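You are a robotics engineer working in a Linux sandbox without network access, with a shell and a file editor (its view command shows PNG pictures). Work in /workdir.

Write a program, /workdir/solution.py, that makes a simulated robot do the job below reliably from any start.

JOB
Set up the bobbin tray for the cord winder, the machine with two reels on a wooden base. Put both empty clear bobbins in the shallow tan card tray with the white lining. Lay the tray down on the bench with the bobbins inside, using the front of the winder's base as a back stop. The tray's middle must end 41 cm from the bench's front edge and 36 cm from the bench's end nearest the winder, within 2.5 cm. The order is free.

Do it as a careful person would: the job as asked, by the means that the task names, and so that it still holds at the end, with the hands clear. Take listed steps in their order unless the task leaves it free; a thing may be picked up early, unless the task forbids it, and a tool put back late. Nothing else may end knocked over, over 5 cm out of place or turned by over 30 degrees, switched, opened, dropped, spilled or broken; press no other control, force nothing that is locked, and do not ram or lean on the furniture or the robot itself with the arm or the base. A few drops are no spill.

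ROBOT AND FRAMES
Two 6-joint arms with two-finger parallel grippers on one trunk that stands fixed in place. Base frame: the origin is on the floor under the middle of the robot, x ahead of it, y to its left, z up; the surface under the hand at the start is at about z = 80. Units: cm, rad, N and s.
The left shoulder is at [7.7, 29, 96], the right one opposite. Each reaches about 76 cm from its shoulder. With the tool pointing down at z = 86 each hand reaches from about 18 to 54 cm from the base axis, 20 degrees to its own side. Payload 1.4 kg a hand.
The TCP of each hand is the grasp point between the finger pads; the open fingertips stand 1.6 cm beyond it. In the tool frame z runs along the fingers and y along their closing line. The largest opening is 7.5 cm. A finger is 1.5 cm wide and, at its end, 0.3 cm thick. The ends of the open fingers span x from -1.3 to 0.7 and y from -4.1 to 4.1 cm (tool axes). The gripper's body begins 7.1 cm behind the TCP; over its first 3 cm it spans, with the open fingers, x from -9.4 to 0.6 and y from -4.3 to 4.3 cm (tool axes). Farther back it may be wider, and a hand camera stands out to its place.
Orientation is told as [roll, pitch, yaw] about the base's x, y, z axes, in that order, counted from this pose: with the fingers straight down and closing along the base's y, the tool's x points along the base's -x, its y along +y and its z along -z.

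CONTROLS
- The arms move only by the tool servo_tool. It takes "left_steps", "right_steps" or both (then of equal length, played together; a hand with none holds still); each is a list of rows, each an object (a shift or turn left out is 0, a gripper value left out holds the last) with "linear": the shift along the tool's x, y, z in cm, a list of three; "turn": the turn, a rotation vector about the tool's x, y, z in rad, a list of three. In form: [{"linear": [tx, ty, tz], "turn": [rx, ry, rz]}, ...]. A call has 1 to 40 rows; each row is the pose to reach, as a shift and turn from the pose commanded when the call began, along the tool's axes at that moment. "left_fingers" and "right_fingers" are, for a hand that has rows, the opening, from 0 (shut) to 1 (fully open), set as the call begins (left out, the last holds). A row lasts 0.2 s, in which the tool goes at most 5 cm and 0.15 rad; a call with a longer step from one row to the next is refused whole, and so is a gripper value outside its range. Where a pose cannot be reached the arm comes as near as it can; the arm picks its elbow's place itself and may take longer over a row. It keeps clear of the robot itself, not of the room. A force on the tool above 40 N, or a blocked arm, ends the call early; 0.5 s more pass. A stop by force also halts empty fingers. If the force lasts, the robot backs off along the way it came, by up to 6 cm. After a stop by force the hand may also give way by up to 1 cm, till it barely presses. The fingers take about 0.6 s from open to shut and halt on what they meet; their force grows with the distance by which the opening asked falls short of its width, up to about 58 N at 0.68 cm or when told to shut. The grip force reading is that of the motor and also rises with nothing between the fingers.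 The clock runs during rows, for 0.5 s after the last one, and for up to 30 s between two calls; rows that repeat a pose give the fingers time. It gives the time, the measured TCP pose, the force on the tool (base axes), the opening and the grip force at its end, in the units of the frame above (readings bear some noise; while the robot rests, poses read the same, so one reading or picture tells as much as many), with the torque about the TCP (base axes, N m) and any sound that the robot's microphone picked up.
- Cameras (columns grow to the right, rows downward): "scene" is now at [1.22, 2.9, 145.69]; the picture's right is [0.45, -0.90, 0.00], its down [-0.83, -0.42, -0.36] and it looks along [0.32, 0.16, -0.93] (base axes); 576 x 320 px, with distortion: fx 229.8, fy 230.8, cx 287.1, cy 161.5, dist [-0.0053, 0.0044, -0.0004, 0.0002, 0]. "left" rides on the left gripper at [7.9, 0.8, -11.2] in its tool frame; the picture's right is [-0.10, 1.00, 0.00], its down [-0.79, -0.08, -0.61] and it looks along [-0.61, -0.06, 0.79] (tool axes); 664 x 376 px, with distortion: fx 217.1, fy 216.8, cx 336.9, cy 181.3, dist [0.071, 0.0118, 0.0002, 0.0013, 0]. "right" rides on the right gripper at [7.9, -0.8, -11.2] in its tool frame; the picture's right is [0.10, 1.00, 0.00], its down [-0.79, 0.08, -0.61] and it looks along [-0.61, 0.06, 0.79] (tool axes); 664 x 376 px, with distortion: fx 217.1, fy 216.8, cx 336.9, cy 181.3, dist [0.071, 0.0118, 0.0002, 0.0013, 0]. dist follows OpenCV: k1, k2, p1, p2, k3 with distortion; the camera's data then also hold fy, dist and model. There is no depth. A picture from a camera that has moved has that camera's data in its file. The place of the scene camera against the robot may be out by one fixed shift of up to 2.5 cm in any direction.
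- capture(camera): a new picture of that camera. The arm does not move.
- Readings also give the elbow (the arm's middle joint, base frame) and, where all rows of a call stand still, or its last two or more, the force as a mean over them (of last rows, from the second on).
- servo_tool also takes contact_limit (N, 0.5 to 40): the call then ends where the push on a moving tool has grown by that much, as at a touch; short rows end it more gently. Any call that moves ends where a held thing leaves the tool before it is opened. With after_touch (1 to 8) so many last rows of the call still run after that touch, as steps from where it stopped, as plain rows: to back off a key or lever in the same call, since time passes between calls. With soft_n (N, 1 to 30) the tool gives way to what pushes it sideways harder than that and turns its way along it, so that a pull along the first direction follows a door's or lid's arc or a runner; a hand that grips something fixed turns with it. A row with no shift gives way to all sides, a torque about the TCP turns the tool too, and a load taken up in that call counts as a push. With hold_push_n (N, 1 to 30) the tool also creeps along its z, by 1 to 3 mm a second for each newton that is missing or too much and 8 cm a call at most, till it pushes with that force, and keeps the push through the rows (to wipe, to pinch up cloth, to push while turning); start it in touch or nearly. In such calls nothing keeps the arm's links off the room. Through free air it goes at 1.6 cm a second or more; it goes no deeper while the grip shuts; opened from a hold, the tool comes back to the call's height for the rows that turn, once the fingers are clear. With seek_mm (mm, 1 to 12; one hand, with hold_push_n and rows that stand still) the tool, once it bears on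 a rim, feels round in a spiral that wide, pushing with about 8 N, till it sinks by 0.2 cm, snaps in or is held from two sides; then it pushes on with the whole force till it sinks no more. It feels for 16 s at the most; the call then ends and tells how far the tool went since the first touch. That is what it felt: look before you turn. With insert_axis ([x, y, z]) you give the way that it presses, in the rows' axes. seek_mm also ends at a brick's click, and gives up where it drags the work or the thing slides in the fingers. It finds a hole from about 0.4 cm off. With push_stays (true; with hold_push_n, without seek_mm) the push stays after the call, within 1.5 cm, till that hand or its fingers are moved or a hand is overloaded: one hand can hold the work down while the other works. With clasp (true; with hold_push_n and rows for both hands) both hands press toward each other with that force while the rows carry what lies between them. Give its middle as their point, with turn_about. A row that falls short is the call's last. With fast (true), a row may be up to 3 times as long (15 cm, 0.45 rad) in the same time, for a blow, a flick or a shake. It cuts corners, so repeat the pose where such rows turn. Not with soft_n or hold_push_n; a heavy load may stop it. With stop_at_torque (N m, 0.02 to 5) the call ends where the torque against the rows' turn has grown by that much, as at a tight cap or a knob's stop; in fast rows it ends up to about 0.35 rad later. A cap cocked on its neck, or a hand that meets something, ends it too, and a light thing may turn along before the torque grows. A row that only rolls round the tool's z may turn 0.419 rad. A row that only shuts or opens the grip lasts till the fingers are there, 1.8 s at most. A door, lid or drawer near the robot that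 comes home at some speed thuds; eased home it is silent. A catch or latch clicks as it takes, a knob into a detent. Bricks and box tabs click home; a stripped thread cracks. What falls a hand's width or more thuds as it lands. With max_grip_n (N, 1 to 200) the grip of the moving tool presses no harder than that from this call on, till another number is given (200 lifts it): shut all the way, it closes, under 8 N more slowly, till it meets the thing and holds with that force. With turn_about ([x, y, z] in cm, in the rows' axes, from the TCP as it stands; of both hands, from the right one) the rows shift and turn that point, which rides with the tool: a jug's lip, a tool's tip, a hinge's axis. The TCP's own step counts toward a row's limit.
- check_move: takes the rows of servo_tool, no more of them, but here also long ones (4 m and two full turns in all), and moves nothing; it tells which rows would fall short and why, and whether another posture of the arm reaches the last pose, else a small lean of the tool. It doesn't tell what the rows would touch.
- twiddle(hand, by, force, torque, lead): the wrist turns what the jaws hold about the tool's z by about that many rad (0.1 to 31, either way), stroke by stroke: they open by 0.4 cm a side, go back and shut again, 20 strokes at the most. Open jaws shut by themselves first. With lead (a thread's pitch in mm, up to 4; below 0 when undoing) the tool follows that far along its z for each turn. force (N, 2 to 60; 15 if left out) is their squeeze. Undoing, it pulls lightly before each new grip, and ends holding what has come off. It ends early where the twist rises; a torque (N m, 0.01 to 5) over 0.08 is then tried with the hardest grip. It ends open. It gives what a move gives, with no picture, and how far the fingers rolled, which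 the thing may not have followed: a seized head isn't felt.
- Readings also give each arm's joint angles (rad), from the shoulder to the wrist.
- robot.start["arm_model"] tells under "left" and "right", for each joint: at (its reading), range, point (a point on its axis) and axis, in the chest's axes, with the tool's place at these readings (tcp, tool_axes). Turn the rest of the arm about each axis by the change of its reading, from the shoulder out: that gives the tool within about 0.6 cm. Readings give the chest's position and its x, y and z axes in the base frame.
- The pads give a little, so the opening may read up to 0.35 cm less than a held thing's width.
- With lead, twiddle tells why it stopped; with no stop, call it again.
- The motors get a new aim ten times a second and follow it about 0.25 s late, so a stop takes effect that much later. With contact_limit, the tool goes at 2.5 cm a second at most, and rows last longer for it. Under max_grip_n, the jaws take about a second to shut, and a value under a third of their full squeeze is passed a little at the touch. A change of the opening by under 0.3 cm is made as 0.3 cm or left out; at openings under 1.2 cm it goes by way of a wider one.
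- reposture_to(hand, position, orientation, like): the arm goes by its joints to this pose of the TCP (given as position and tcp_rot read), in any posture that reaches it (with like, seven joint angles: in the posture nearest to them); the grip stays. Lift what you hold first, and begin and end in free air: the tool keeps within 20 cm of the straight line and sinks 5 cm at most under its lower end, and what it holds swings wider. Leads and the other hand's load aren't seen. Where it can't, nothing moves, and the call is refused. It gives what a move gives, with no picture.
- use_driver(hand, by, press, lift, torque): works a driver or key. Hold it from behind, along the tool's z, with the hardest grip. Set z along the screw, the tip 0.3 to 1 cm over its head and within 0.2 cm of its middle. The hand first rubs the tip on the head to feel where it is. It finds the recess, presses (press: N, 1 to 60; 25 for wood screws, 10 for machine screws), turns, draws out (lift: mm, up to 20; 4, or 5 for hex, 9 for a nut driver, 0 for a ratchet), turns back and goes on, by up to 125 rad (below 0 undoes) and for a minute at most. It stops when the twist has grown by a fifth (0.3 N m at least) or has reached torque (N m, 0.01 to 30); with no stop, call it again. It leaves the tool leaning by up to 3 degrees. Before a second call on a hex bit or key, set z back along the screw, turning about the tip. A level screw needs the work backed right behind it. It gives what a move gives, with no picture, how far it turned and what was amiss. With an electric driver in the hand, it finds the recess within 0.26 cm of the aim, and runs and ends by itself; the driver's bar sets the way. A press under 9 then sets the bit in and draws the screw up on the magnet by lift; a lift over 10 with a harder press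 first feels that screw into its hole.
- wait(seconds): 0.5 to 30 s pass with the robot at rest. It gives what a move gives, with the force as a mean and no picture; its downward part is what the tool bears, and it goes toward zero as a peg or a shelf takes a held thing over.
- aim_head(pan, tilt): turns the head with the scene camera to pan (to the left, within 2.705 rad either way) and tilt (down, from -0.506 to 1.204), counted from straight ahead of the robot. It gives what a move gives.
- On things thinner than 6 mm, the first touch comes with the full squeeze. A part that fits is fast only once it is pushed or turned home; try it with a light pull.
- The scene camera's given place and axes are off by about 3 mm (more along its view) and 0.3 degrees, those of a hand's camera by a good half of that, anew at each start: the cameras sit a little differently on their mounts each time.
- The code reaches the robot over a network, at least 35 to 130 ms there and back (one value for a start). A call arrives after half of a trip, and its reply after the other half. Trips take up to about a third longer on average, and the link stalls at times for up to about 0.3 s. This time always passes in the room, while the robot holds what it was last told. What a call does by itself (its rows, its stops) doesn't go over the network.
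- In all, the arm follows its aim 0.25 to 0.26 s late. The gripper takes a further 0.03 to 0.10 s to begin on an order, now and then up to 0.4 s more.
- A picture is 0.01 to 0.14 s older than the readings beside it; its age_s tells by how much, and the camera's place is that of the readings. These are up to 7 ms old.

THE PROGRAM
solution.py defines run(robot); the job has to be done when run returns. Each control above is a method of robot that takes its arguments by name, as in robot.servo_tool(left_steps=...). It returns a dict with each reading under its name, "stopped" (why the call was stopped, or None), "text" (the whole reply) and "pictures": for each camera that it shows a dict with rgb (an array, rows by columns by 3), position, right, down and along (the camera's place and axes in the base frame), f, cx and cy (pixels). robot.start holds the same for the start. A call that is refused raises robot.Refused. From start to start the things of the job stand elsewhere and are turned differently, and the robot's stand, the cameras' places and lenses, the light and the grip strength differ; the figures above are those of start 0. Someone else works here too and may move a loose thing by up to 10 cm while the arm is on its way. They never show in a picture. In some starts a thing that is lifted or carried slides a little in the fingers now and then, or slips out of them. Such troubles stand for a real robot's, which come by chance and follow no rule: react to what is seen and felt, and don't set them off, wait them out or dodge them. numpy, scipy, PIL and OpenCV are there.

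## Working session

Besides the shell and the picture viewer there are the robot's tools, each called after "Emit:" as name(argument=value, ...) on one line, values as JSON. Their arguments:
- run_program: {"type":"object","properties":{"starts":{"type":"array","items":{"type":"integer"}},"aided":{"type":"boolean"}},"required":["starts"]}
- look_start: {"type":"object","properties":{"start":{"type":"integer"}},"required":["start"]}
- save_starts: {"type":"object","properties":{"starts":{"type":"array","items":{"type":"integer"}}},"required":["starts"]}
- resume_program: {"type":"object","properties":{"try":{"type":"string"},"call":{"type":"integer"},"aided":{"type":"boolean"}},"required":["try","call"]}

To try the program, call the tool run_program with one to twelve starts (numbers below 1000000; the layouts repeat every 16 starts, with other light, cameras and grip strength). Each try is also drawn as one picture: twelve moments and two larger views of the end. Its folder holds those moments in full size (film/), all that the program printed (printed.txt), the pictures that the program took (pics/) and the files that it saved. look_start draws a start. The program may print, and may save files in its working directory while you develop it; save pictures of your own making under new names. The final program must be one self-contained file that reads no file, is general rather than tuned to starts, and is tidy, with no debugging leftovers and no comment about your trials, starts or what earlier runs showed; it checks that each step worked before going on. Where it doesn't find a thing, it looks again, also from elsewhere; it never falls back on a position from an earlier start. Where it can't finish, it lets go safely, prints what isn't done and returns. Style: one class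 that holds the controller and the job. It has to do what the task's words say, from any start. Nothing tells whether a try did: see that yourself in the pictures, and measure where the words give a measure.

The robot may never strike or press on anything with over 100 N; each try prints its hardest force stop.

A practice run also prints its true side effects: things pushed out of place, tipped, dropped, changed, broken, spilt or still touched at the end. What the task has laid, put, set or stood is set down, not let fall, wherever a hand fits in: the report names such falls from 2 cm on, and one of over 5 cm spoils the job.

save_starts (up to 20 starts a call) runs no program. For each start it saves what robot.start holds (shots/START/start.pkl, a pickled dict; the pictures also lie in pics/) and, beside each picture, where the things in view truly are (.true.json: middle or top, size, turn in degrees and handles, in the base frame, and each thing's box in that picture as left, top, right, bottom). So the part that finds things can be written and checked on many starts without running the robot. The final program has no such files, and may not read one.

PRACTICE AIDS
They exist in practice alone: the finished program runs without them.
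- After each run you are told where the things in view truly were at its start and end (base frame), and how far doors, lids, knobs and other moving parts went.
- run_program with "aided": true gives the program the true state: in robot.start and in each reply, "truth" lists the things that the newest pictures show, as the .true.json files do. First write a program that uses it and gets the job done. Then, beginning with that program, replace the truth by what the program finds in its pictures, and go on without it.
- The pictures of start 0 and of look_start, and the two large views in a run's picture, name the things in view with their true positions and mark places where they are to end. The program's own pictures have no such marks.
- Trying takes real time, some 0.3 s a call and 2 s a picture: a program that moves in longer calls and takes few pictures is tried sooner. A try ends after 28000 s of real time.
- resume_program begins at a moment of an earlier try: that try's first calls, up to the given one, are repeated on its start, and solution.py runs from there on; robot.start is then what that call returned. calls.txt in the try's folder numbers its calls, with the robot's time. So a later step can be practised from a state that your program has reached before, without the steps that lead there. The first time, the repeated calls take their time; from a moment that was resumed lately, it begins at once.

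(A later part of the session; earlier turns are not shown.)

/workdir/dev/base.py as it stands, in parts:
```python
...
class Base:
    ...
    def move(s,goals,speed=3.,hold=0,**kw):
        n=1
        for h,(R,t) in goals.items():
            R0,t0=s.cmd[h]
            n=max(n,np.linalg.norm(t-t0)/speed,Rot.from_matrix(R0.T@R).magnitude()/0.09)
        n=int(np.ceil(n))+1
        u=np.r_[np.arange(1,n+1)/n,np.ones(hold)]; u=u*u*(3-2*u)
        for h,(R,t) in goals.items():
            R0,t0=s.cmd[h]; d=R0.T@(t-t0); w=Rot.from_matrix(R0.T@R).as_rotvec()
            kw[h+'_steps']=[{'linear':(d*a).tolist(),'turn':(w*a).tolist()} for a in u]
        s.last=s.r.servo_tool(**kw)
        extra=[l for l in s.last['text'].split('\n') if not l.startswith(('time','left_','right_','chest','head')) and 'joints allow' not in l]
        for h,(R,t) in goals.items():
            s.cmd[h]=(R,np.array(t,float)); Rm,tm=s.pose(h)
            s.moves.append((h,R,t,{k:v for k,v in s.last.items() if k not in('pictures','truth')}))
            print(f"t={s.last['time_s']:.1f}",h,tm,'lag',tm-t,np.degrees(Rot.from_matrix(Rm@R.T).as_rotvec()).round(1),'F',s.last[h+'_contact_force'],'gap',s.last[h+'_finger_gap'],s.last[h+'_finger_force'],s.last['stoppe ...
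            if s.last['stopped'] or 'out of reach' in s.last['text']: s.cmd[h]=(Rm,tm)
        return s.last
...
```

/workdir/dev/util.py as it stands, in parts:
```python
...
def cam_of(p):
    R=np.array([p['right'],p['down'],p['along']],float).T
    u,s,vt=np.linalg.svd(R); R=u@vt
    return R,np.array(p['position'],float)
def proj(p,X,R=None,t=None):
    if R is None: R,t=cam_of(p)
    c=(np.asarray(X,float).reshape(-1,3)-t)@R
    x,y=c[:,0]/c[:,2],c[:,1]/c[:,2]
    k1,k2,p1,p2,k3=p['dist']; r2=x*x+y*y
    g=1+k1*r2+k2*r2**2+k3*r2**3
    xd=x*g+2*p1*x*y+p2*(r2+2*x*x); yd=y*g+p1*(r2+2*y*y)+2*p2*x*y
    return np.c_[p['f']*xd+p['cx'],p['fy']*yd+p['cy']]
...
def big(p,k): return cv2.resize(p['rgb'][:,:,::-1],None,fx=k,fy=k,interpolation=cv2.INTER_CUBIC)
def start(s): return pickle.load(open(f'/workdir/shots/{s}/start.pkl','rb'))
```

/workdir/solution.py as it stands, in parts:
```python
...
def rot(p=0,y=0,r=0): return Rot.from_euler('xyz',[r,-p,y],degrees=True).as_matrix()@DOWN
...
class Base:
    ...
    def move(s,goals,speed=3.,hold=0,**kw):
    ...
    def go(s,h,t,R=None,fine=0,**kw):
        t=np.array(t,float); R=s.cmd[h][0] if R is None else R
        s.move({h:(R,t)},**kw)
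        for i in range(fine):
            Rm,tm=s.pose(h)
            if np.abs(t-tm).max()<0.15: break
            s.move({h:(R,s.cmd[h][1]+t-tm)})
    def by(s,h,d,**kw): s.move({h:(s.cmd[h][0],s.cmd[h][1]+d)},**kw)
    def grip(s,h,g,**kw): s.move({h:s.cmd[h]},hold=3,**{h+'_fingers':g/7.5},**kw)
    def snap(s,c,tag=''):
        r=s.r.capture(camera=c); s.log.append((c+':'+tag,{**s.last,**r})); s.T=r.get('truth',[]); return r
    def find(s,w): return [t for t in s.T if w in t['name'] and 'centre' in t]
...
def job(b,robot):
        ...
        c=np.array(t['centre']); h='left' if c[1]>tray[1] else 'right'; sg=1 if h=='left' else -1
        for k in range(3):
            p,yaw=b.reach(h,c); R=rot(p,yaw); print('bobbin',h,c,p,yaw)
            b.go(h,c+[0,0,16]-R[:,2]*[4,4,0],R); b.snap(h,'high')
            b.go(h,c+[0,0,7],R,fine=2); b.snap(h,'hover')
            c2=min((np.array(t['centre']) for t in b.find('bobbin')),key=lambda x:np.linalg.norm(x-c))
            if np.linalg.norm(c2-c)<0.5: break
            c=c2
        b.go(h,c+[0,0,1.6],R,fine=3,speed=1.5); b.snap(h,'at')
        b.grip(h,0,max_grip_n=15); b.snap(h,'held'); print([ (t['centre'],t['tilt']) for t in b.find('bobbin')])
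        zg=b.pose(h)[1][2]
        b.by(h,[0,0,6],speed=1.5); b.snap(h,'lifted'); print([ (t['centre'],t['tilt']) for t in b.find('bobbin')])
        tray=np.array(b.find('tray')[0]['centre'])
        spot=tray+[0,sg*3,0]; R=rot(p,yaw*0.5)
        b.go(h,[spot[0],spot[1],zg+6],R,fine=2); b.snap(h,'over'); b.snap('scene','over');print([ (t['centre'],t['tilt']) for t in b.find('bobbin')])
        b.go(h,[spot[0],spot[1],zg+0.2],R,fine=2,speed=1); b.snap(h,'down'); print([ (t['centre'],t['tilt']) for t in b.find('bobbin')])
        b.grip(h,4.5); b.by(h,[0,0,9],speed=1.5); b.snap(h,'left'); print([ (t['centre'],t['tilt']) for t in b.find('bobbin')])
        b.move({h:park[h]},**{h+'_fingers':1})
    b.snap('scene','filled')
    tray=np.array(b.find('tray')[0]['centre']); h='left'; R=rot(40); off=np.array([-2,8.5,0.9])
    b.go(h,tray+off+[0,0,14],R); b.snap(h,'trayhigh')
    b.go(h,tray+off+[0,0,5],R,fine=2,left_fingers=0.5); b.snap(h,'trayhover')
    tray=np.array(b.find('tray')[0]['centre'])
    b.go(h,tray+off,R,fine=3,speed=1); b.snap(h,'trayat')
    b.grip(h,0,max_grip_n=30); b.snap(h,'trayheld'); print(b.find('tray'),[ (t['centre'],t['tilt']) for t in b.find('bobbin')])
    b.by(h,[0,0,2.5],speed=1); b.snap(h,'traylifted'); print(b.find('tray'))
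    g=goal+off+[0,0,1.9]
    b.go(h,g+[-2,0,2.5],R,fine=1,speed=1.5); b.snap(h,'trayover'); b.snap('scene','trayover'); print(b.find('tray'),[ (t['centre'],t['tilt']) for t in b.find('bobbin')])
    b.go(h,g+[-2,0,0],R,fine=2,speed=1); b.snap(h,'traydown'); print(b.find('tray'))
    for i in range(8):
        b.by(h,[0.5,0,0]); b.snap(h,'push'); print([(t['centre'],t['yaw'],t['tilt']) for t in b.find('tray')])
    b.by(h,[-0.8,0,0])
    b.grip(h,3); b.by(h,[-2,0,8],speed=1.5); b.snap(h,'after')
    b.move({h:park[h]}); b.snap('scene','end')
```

```bash
cd /workdir; cut -c1-190 runs/003_start0/printed.txt | sed "s/'name': 'kraft sample tray', //; s/'size': \[17.3, 10.5, 3.8\], //" | head -75
```

```text
t=2.5 left [ 26.95  38.01 102.04] lag [-0.05  0.01  0.04] [0.2 0.4 0.2] F [1.5, -1.2, -0.1] gap 7.5 0.1  
t=2.5 right [ 26.97 -37.98 102.  ] lag [-0.03  0.02  0.  ] [0.4 0.3 0.4] F [1.7, -2.5, 2.3] gap 7.5 0.0  
bobbin left [50.8 13.1 82.2] 15 -20.668087666867166
t=7.1 left [49.94 13.66 98.49] lag [0.11 0.19 0.29] [-0.2 -1.   0.6] F [-8.8, 3.5, -3.9] gap 7.5 0.1  
t=8.7 left [50.8 13.3 88.9] lag [ 0.   0.2 -0.3] [0.3 0.2 0.6] F [5.6, -1.4, 1.3] gap 7.5 0.1  
t=9.6 left [50.71 13.26 88.92] lag [-0.09  0.36 -0.58] [0.3 0.4 0.5] F [-4.5, 1.0, -3.5] gap 7.5 0.1  
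t=10.6 left [51.01 12.95 89.85] lag [0.12 0.21 0.07] [ 0.1 -0.4  0.3] F [-4.1, 2.5, -0.9] gap 7.5 0.0  
t=12.2 left [50.97 13.13 84.6 ] lag [0.17 0.03 0.8 ] [-0.  -0.7  0.3] F [1.4, -1.5, 1.8] gap 7.5 0.2  
t=13.1 left [50.83 13.14 83.68] lag [0.2  0.07 0.68] [ 0.  -0.6  0.3] F [-1.1, 0.2, 1.6] gap 7.5 0.0  
t=17.9 left [50.74 13.14 83.35] lag [0.11 0.07 0.35] [ 0.1 -0.5  0.2] F [-0.5, 1.0, 0.3] gap 2.74 15.5  
[([47.9, -19.7, 82.2], 0), ([51.0, 13.5, 82.2], 0)]
t=19.5 left [50.42 13.29 87.97] lag [-0.21  0.22 -1.03] [0.6 0.9 0.1] F [-1.3, 0.1, -2.6] gap 2.74 15.9  
[([47.9, -19.7, 82.2], 0), ([50.6, 13.6, 86.8], 2)]
t=21.5 left [40.54  0.27 88.65] lag [-0.16  0.17 -0.7 ] [ 0.3  0.8 -0.5] F [-0.4, 1.0, -2.7] gap 2.74 15.8  
t=22.4 left [40.81 -0.05 89.96] lag [-0.05  0.02 -0.09] [-0.2  0.4 -0.3] F [-5.0, 4.4, -2.3] gap 2.74 15.1  
t=23.4 left [40.7   0.14 89.41] lag [-0.05  0.06 -0.03] [ 0.   0.5 -0.3] F [2.8, -2.5, 1.6] gap 2.74 15.8  
[([47.9, -19.7, 82.2], 0), ([41.1, 0.8, 88.2], 1)]
t=25.4 left [40.73  0.03 84.18] lag [ 0.03 -0.07  0.63] [-0.5 -0.2 -0.3] F [1.2, -0.8, 1.2] gap 2.74 15.6  
t=26.3 left [40.8  -0.02 83.69] lag [ 0.13 -0.19  0.77] [-0.6 -0.2 -0.2] F [0.7, -0.9, 1.4] gap 2.74 15.6  
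[([47.9, -19.7, 82.2], 0), ([41.2, 0.7, 82.5], 1)]
t=28.1 left [40.7   0.05 83.34] lag [ 0.03 -0.12  0.42] [-0.6 -0.2 -0.3] F [0.3, -0.6, 0.8] gap 4.52 0.1  
t=30.1 left [40.54  0.26 90.97] lag [-0.13  0.09 -0.95] [ 0.5  1.1 -0.3] F [-0.7, -0.6, -2.2] gap 4.52 0.1  
[([47.9, -19.7, 82.2], 0), ([41.2, 0.6, 82.5], 0)]
t=33.7 left [ 26.96  37.99 101.72] lag [-0.04 -0.01 -0.28] [0.  0.5 0.3] F [0.6, -1.5, -2.4] gap 7.5 0.1  
bobbin right [ 47.9 -19.7  82.2] 15 13.81079749449294
t=36.4 right [ 46.77 -20.12  98.39] lag [-0.12 -0.17  0.19] [ 0.2 -0.7 -0.6] F [-6.4, -2.0, -2.6] gap 7.5 0.0  
t=38.0 right [ 48.03 -19.74  89.81] lag [ 0.13 -0.04  0.61] [ 0.2 -1.  -0.6] F [0.0, -0.6, 2.3] gap 7.5 0.0  
t=39.0 right [ 47.91 -19.71  89.16] lag [ 0.14 -0.05  0.57] [ 0.2 -0.9 -0.5] F [3.0, -0.2, 1.1] gap 7.5 0.0  
t=40.5 right [ 48.06 -19.72  84.43] lag [ 0.16 -0.02  0.63] [ 0.2 -0.9 -0.5] F [0.2, -0.2, 1.6] gap 7.5 0.0  
t=41.5 right [ 47.92 -19.73  83.7 ] lag [ 0.18 -0.05  0.53] [ 0.2 -0.9 -0.4] F [2.8, 0.9, 1.9] gap 7.5 0.1  
t=46.3 right [ 47.81 -19.73  83.43] lag [ 0.07 -0.05  0.26] [-0.  -0.4 -0.1] F [-3.4, -0.9, 0.7] gap 2.75 16.3  
[([47.9, -19.9, 82.2], 0), ([41.2, 0.6, 82.5], 0)]
t=47.9 right [ 47.49 -19.86  88.29] lag [-0.25 -0.18 -0.88] [-0.4  1.2 -0. ] F [0.8, -0.8, -2.8] gap 2.75 16.2  
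[([47.6, -20.0, 87.0], 2), ([41.2, 0.6, 82.5], 0)]
t=49.9 right [40.67 -5.93 89.55] lag [-0.03 -0.03  0.12] [ 0.4 -0.   0.1] F [-2.2, -2.7, -0.6] gap 2.74 15.3  
[([40.9, -6.3, 88.3], 2), ([41.2, 0.6, 82.5], 0)]
t=51.9 right [40.82 -5.72 84.26] lag [0.12 0.18 0.63] [ 0.5 -0.2  0. ] F [-0.3, -1.6, 2.0] gap 2.74 13.8  
t=52.9 right [40.68 -5.83 83.73] lag [0.1  0.25 0.73] [ 0.5 -0.1  0. ] F [1.3, 0.8, 4.0] gap 2.74 15.0  
[([40.9, -6.2, 82.5], 2), ([41.2, 0.6, 82.4], 0)]
t=54.6 right [40.54 -5.98 83.33] lag [-0.04  0.1   0.33] [ 0.3 -0.1 -0. ] F [-0.2, -1.3, 0.1] gap 4.54 0.1  
t=56.6 right [40.39 -6.21 91.14] lag [-0.19 -0.13 -0.86] [-0.4  1.   0.1] F [-1.0, -0.1, -2.4] gap 4.54 0.1  
[([41.0, -6.3, 82.5], 0), ([41.2, 0.6, 82.5], 0)]
t=60.0 right [ 26.97 -37.98 101.62] lag [-0.03  0.02 -0.38] [-0.2  0.4 -0.1] F [0.6, 1.0, -2.2] gap 7.5 0.0  
t=63.2 left [38.48  5.94 96.79] lag [-0.22  0.34 -0.01] [ 0.1  0.5 -0.1] F [-3.8, 6.0, -2.7] gap 7.5 0.0  
t=64.7 left [38.81  5.53 88.33] lag [ 0.11 -0.07  0.53] [-0.5 -0.3 -0.2] F [-1.3, 2.9, 1.7] gap 5.4 0.0  
t=65.6 left [38.74  5.6  87.79] lag [ 0.15 -0.07  0.52] [-0.5 -0.4 -0.2] F [2.5, -2.3, 1.9] gap 4.2 0.0  
t=67.4 left [38.8   5.49 83.25] lag [ 0.1  -0.11  0.45] [-0.6 -0.4 -0.1] F [0.1, -1.2, 2.9] gap 3.9 0.0  
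t=68.3 left [38.75  5.65 82.82] lag [ 0.15 -0.06  0.47] [-0.5 -0.4 -0. ] F [1.1, -2.0, 1.9] gap 3.9 0.1  
t=71.3 left [38.78  5.45 82.77] lag [ 0.18 -0.26  0.42] [-1.2 -0.5  0.3] F [-1.4, 1.5, 1.0] gap 0.25 30.2  
[{'centre': [40.7, -2.3, 81.9], 'yaw': -91.0, 'tilt': 0, 'foot_top_z': [80.0, 83.9]}] [([41.0, -6.0, 82.5], 0), ([41.3, 0.9, 82.5], 0)
t=72.7 left [38.23  6.   83.89] lag [-0.37  0.29 -0.96] [0.6 1.3 0.1] F [0.7, 0.1, -4.6] gap 0.23 30.1  
[{'centre': [40.1, -1.7, 82.5], 'yaw': -90.0, 'tilt': 4, 'foot_top_z': [80.0, 85.0]}]
t=76.5 left [59.76  2.56 85.46] lag [-0.24  0.06  0.16] [ 0.4 -0.1  0.1] F [-9.2, 4.8, -1.2] gap 0.25 29.6  
t=77.5 left [59.97  2.49 85.29] lag [-0.27  0.05  0.15] [0.5 0.  0. ] F [-7.7, 5.2, -0.7] gap 0.25 29.2  
[{'centre': [61.6, -5.7, 83.6], 'yaw': -90.0, 'tilt': 5, 'foot_top_z': [80.9, 86.2]}] [([61.9, -9.4, 83.9], 5), ([62.2, -2.5, 84.3], 5
t=78.9 left [60.18  2.34 83.81] lag [ 0.18 -0.16  1.01] [-0.1 -0.7  0. ] F [2.0, -1.8, 2.4] gap 0.23 29.6  
t=79.8 left [60.38  2.11 83.35] lag [ 0.56 -0.55  1.56] [-1.1 -1.6 -0.2] F [9.4, -5.9, 5.0] gap 0.25 30.3  
t=80.8 left [60.33  2.14 83.4 ] lag [ 0.89 -0.91  2.16] [-1.8 -2.7 -0.2] F [4.7, -3.6, 3.8] gap 0.23 29.9  
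[{'centre': [61.9, -6.1, 82.1], 'yaw': -91.0, 'tilt': 2, 'foot_top_z': [80.0, 84.2]}]
t=81.8 left [60.35  2.17 83.32] lag [ 0.41 -0.88  2.08] [-1.7 -2.3 -0.3] F [-8.3, 4.1, 4.1] gap 0.23 30.0  
[([61.9, -6.1, 82.0], -91.0, 2)]
t=82.8 left [60.7   2.17 83.3 ] lag [ 0.26 -0.88  2.06] [-1.6 -1.9 -0.4] F [-6.4, 2.0, 3.7] gap 0.23 29.4  
[([62.2, -6.2, 82.0], -91.0, 1)]
t=83.8 left [61.26  2.15 83.31] lag [ 0.32 -0.9   2.07] [-1.7 -2.  -0.4] F [-9.6, 4.4, 2.9] gap 0.23 29.3  
[([62.8, -6.2, 82.0], -91.0, 1)]
t=84.7 left [61.73  2.11 83.29] lag [ 0.29 -0.94  2.05] [-1.6 -1.8 -0.5] F [-12.8, 6.4, 2.5] gap 0.23 29.9  
[([63.2, -6.2, 82.0], -91.0, 1)]
t=85.7 left [62.24  2.11 83.33] lag [ 0.3  -0.94  2.09] [-1.7 -1.9 -0.5] F [-9.3, 3.6, 3.1] gap 0.23 29.0  
[([63.7, -6.2, 82.0], -91.0, 1)]
t=86.7 left [62.72  2.1  83.3 ] lag [ 0.28 -0.95  2.06] [-1.7 -1.9 -0.5] F [-9.5, 5.3, 3.4] gap 0.23 29.7  
[([64.2, -6.2, 82.0], -91.0, 1)]
t=87.7 left [63.14  2.08 83.33] lag [ 0.2  -0.97  2.09] [-1.6 -1.9 -0.5] F [-9.8, 4.2, 2.1] gap 0.23 29.6  
[([64.6, -6.2, 82.0], -91.0, 1)]
t=88.7 left [63.62  2.05 83.33] lag [ 0.18 -1.    2.09] [-1.6 -1.9 -0.5] F [-9.5, 5.1, 2.6] gap 0.23 29.7  
[([65.0, -6.2, 82.0], -91.0, 1)]
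```

View /workdir/runs/003_start0/film.png

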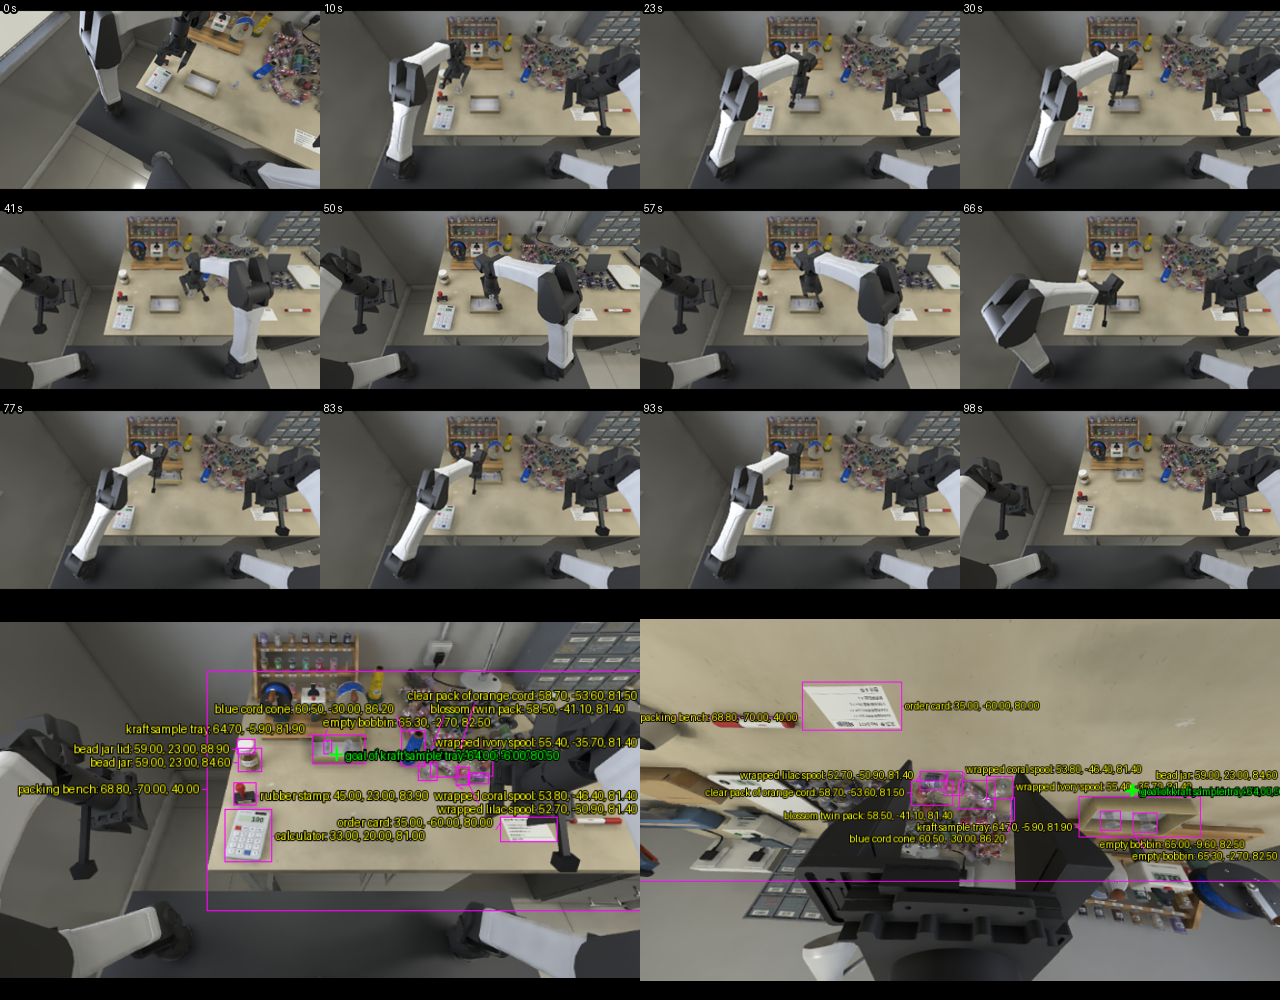

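```bash
cd /workdir/dev; cat >> util.py <<'EOF'
def load(run): return pickle.load(open(glob.glob(f'/workdir/runs/{run}*/log.pkl')[0],'rb'))
def pic(e): return e[1]['pictures'][e[0].split(':')[0]]
def sheet(ims,cols,name='a',size=None):
    size=size or ims[0].shape[1::-1]
    ims=[cv2.resize(i if i.ndim==3 else cv2.cvtColor(i,cv2.COLOR_GRAY2BGR),size,interpolation=cv2.INTER_AREA) for i in ims]
    while len(ims)%cols: ims.append(ims[0]*0)
    cv2.imwrite(f'/workdir/v/{name}.png',np.vstack([np.hstack(ims[i:i+cols]) for i in range(0,len(ims),cols)]))
def lab(im,t): im=np.ascontiguousarray(im); cv2.putText(im,str(t),(5,18),0,0.6,(0,0,255),2); return im
EOF
python3 -c "
from util import *
L=load('003')
print([e[0] for e in L])
S=[e for e in L if e[0] in('left:high','left:hover','left:at','left:lifted','left:over','left:down','right:over','left:trayhigh','left:trayhover','left:trayheld','left:trayover','left:after')]
sheet([lab(big(pic(e),1),e[0]) for e in S],3,size=(560,317))
"
```

```text
['start', 'scene:first', 'left:high', 'left:hover', 'left:at', 'left:held', 'left:lifted', 'left:over', 'scene:over', 'left:down', 'left:left', 'right:high', 'right:hover', 'right:at', 'right:held', 'right:lifted', 'right:over', 'scene:over', 'right:down', 'right:left', 'scene:filled', 'left:trayhigh', 'left:trayhover', 'left:trayat', 'left:trayheld', 'left:traylifted', 'left:trayover', 'scene:trayover', 'left:traydown', 'left:push', 'left:push', 'left:push', 'left:push', 'left:push', 'left:push', 'left:push', 'left:push', 'left:after', 'scene:end']
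```

View /workdir/v/a.png

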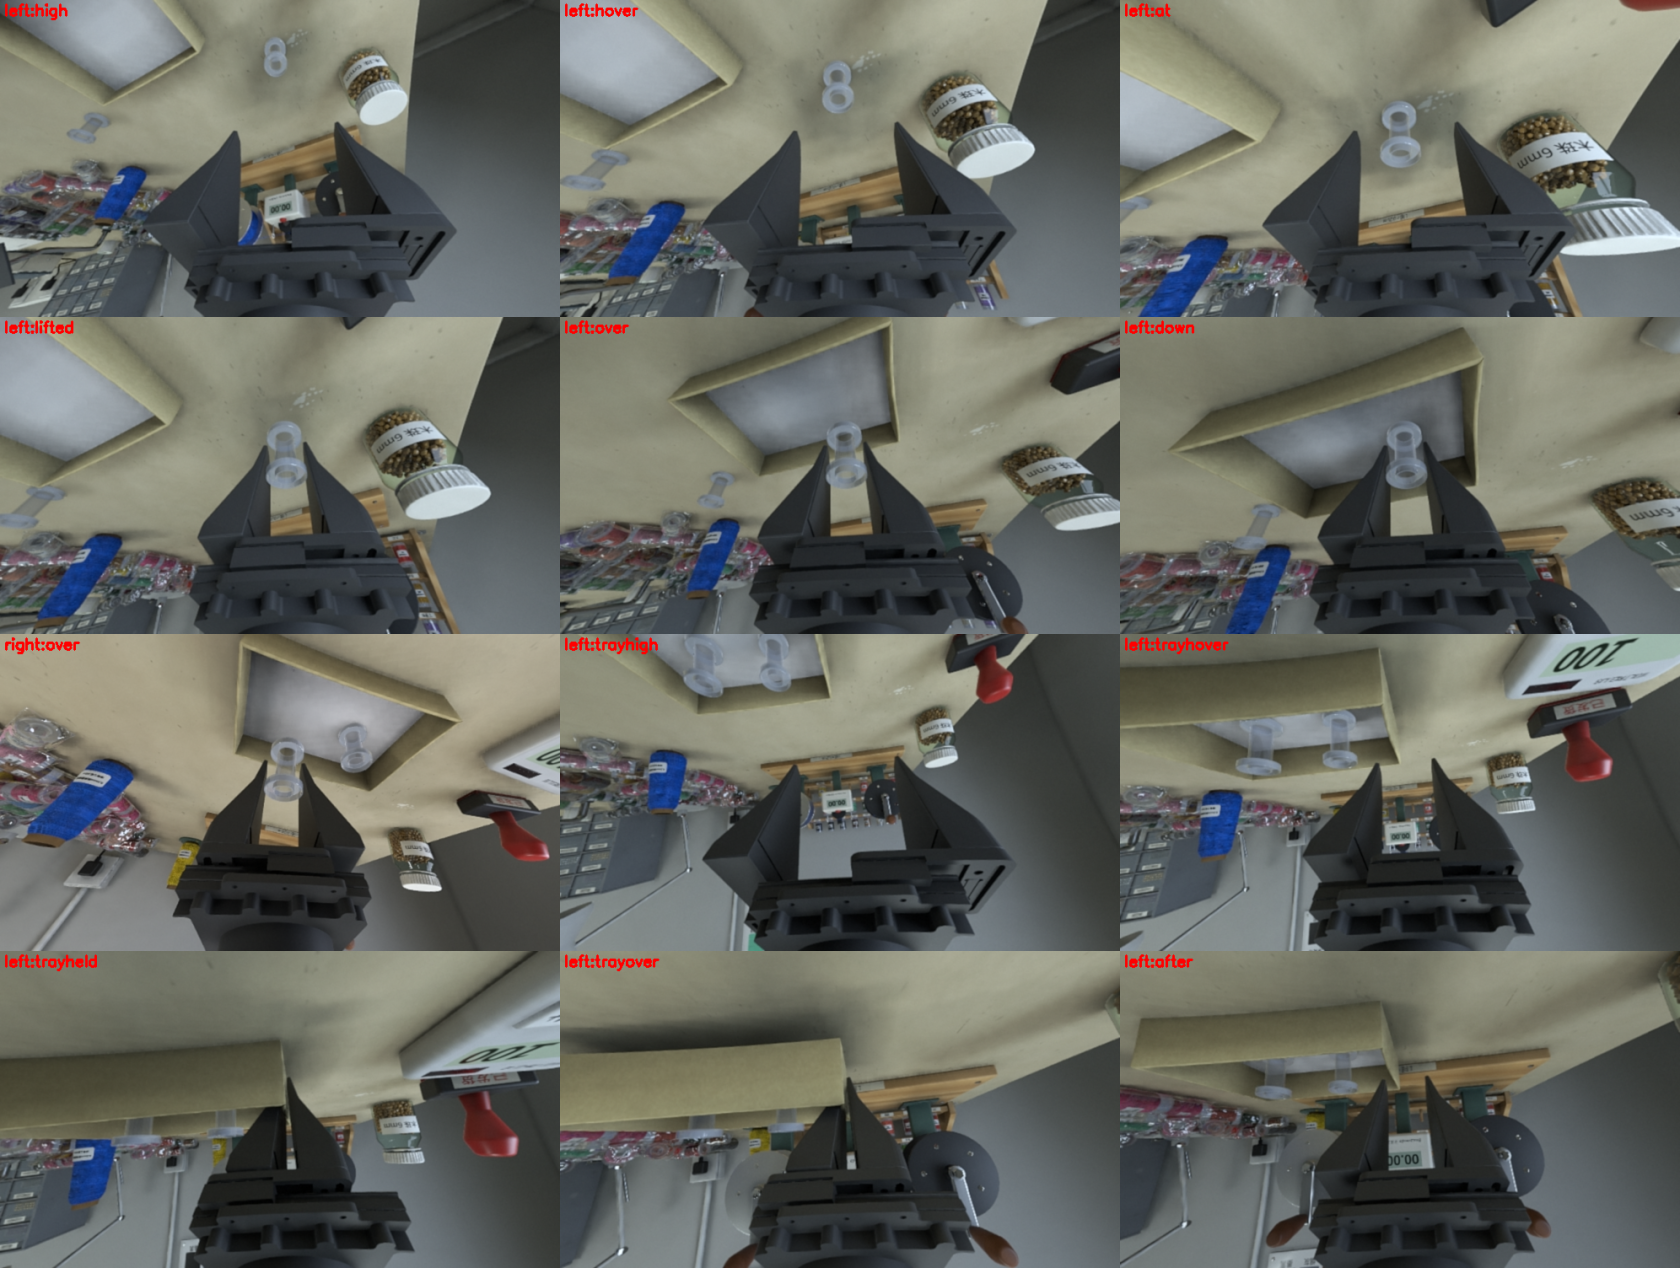

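```bash
cd /workdir/dev; python3 -c "
from util import *
def ch(p):
    l=np.log(cv2.GaussianBlur(p['rgb'].astype(np.float32),(0,0),0.7)+4)
    b=l[...,2]-(l[...,0]+l[...,1])/2; r=l[...,0]-l[...,1]
    return b,r,l.mean(2)
ims=[]
for s,c in [(0,'scene'),(8,'scene'),(9,'scene'),(6,'left'),(7,'left'),(5,'left')]:
    p=start(s)['pictures'][c]; b,r,l=ch(p)
    ims+=[big(p,1),np.clip((b+0.6)/0.9*255,0,255).astype(np.uint8),np.clip((r+0.15)/0.5*255,0,255).astype(np.uint8)]
sheet(ims,3,size=(576,320))
"
```

```text
(no output)
```

View /workdir/v/a.png

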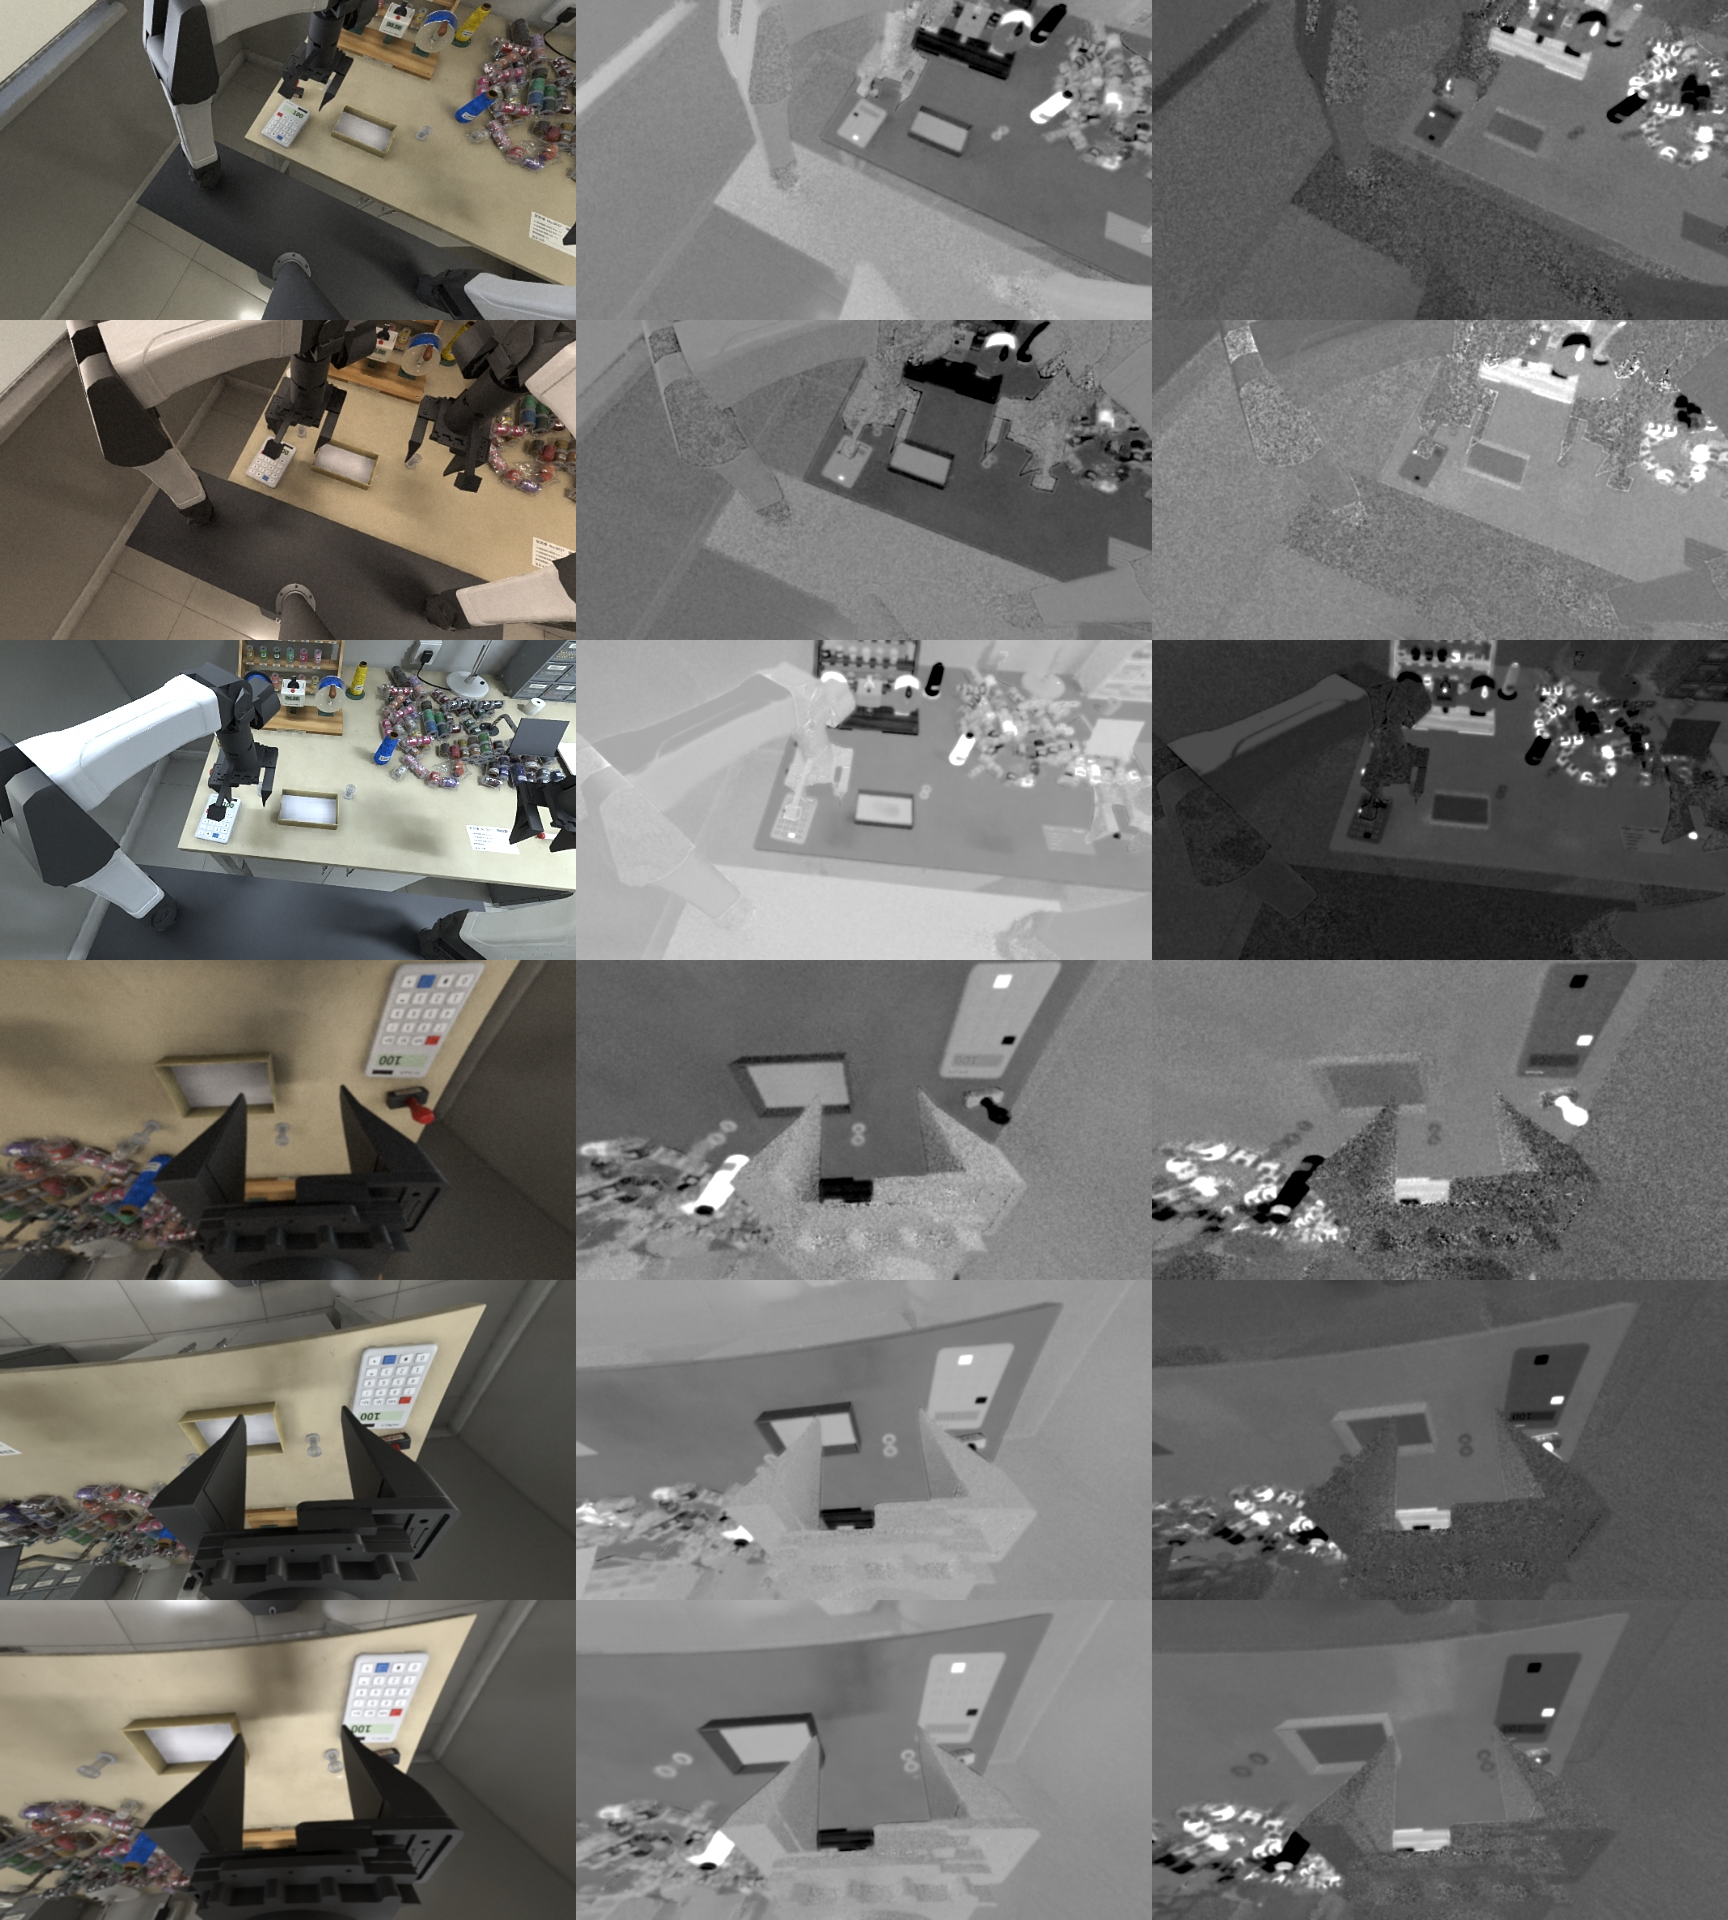

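```bash
cd /workdir/dev; python3 -c "
from util import *
L=load('003'); D={e[0]:e for e in L}
out=[]
for n in ['left:hover','left:traylifted']:
    p=pic(D[n]); im=p['rgb'][130:376,150:560,::-1].astype(np.float32)
    im=(255*(im/255)**0.6).astype(np.uint8)
    im=cv2.resize(im,None,fx=3.5,fy=3.5,interpolation=cv2.INTER_CUBIC)
    for x in range(160,560,20): cv2.line(im,(int((x-150+.5)*3.5),0),(int((x-150+.5)*3.5),12),(0,0,255)); cv2.putText(im,str(x),(int((x-150)*3.5)-12,26),0,0.4,(0,0,255))
    for y in range(140,376,20): cv2.line(im,(0,int((y-130+.5)*3.5)),(12,int((y-130+.5)*3.5)),(0,0,255)); cv2.putText(im,str(y),(14,int((y-130)*3.5)+5),0,0.4,(0,0,255))
    out.append(im); print(D[n][1]['left_finger_gap'])
cv2.imwrite('../v/a.png',np.vstack(out))
"
```

```text
7.5
0.23
```

View /workdir/v/a.png

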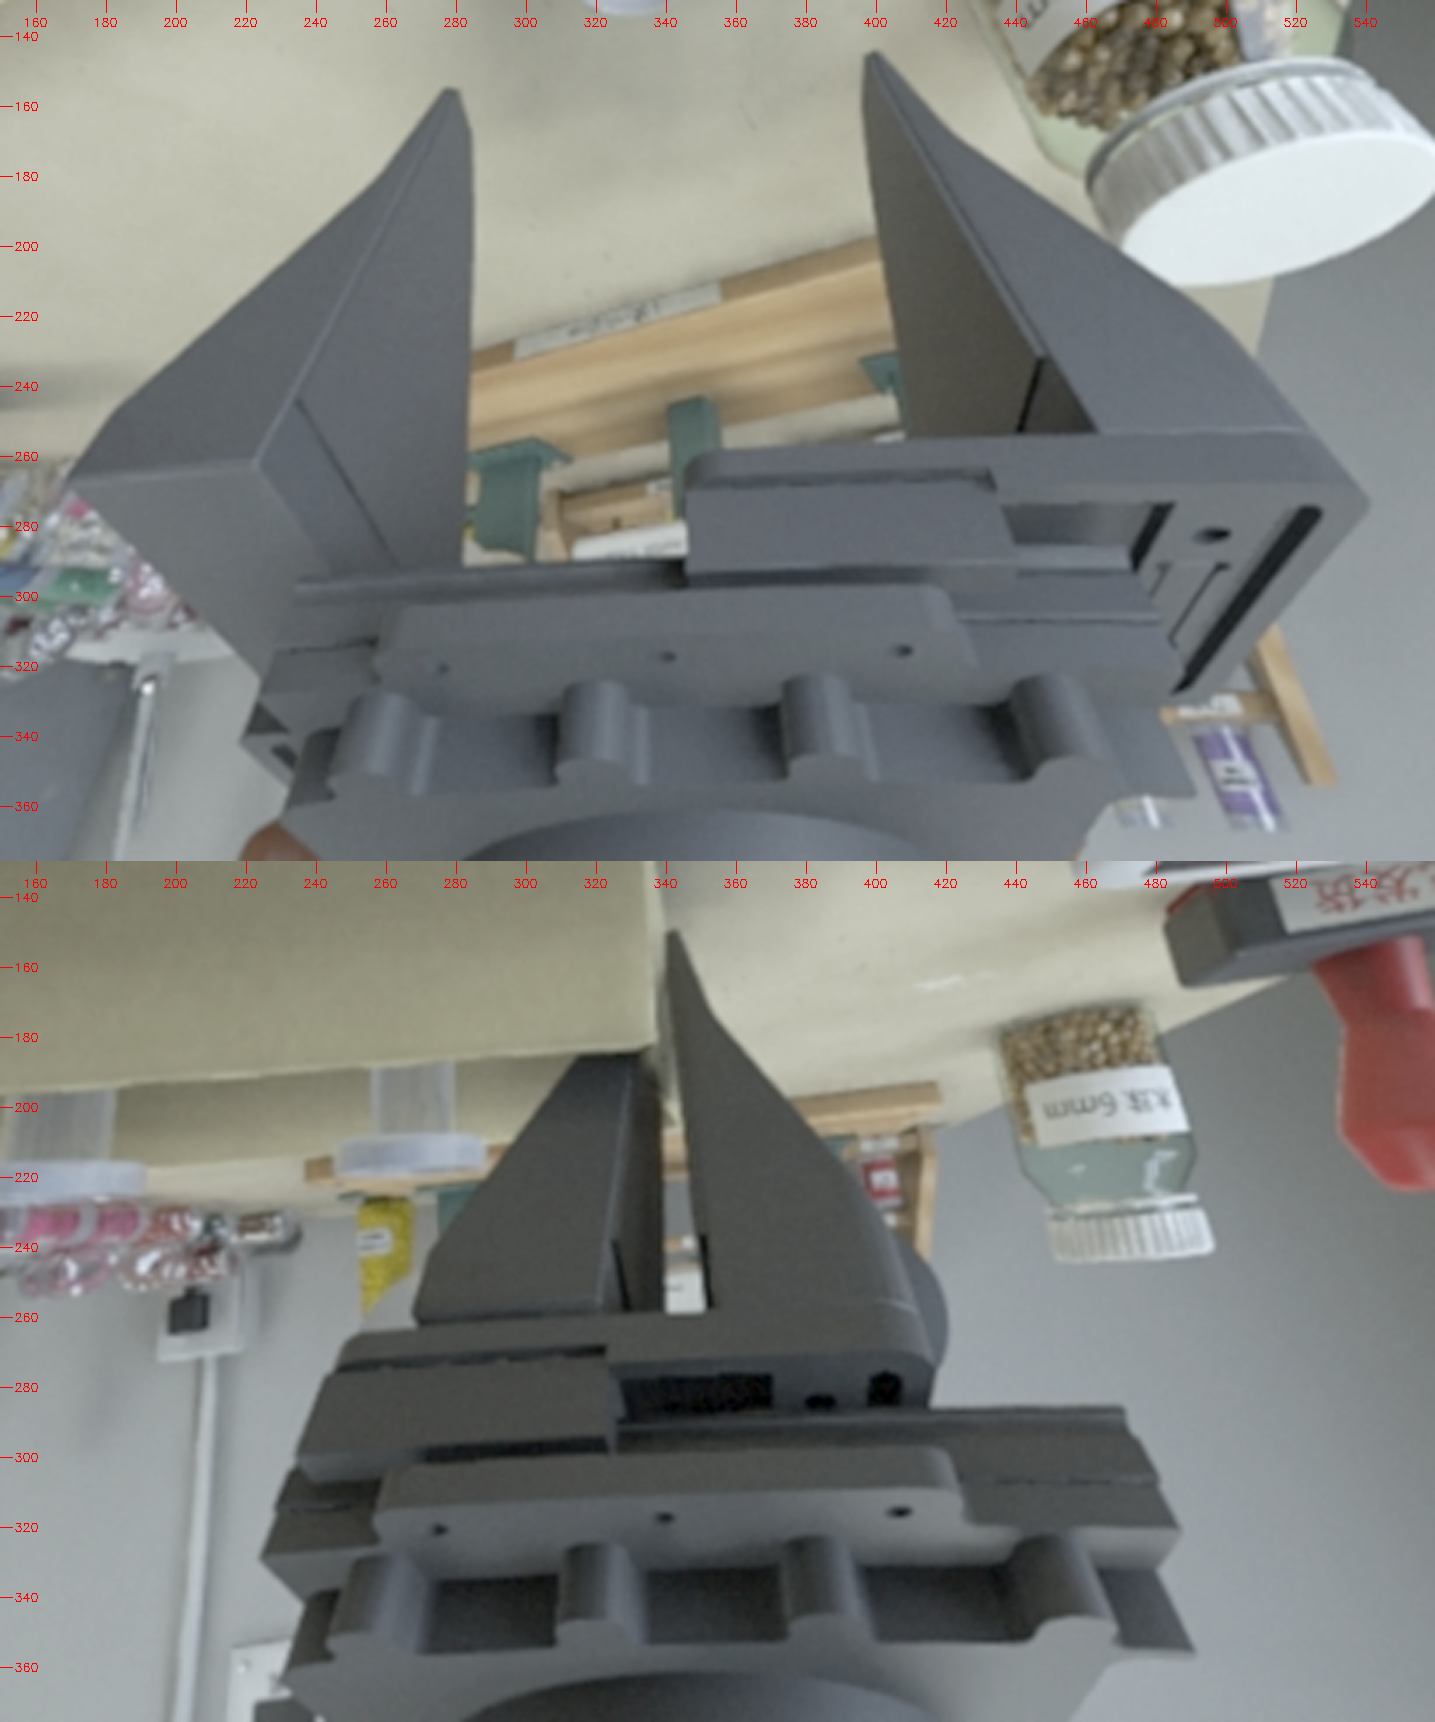

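```bash
cd /workdir/dev; python3 -c "
from util import *
from scipy.optimize import least_squares
np.set_printoptions(precision=2,suppress=True)
L=load('003'); D={e[0]:e for e in L}
e=D['left:hover']; p=pic(e); R,t=cam_of(p)
Rt=Rot.from_euler('xyz',e[1]['left_tcp_rot']).as_matrix()@np.diag([-1.,1,-1]); tt=np.array(e[1]['left_position'])
Rc,tc=Rt.T@R,Rt.T@(t-tt); print(Rc.T,tc)
def px(x,y,k): return np.array([x/3.5-0.5+150,(y-861*k)/3.5-0.5+130])
pairs={'tip+':((873,52),(672,931),1),'knee+':((952,135),(715,1017),1),'base+':((1297,432),(908,1299),1),'padtop+':((1043,358),(706,1235),1),'padtop-':((297,398),(616,1240),-1),'base-':((72,470),(414,1290),-1),'rack':((688,465),(345,1340),1)}
for n,(a,b,s) in pairs.items():
    f=lambda X: np.r_[proj(p,X+[0,s*3.75,0],Rc,tc)[0]-px(*a,0),proj(p,X+[0,s*0.115,0],Rc,tc)[0]-px(*b,1)]
    r=least_squares(f,np.zeros(3)); print(n,r.x,r.fun)
for n,a in {'fe1':(462,100),'fe2':(472,135),'fe3':(472,330),'fe4':(462,560)}.items():
    r=least_squares(lambda X: proj(p,[X[0],-3.75,X[1]],Rc,tc)[0]-px(*a,0),np.zeros(2)); print(n,r.x)
"

```

```text
[[-0.09  1.   -0.  ]
 [-0.79 -0.08 -0.61]
 [-0.61 -0.06  0.79]] [  7.94   0.79 -11.16]
tip+ [0.98 0.34 1.19] [ 0.    0.03 -0.   -0.03]
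knee+ [ 0.85  0.96 -1.39] [ 0.02  0.31 -0.03 -0.32]
base+ [ 0.65  2.63 -6.44] [-0.01 -0.61  0.03  0.65]
padtop+ [ 0.92  0.59 -5.68] [-0.01 -0.18  0.01  0.19]
padtop- [ 1.02 -0.19 -5.72] [ 0.05  0.57 -0.04 -0.57]
base- [ 1.01 -2.35 -6.28] [-0.16 -1.72  0.13  1.74]
rack [ 0.73 -3.3  -6.61] [-0.07 -1.23  0.1   1.24]
fe1 [0.38 1.76]
fe2 [-0.44  1.74]
fe3 [-2.87 -1.33]
fe4 [-4.91 -4.63]
```

```bash
cd /workdir; python3 - <<'EOF'
s=open('solution.py').read()
i=s.index("    b.by(h,[0,0,2.5],speed=1); b.snap(h,'traylifted')")
s=s[:i]+'''    b.by(h,[0,0,3.5],speed=1); b.snap(h,'traylifted'); print([(t['centre'],t['yaw'],t['tilt']) for t in b.find('tray')])
    if b.last[h+'_finger_gap']<0.1: print('LOST'); return
    g=goal+off+[0,0,1.9]
    b.go(h,g+[-2,0,3],R,speed=1.5); b.snap(h,'trayover'); b.snap('scene','trayover'); print([(t['centre'],t['yaw'],t['tilt']) for t in b.find('tray')],[ (t['centre'],t['tilt']) for t in b.find('bobbin')])
    b.go(h,g+[-1,0,-0.3],R,speed=1); b.snap(h,'traydown'); print([(t['centre'],t['yaw'],t['tilt']) for t in b.find('tray')])
    for i in range(5):
        b.by(h,[0.8,0,0]); b.snap(h,'push'); print([(t['centre'],t['yaw'],t['tilt']) for t in b.find('tray')])
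    b.grip(h,3); b.by(h,[-2,0,8],speed=1.5); b.snap(h,'after')
    b.move({h:park[h]}); b.snap('scene','end')
'''
s=s.replace("R=rot(40); off","R=rot(44); off")
s=s.replace("b.go(h,tray+off+[0,0,14],R); b.snap(h,'trayhigh')","b.go(h,tray+[-4,3,12],rot(15)); b.snap(h,'traylook'); b.go(h,tray+off+[-6,0,9],R); b.snap(h,'trayhigh')")
s=s.replace("b.go(h,c+[0,0,1.6],R","b.go(h,c+[0,0,1.4],R")
open('solution.py','w').write(s)
EOF
```

```text
(no output)
```

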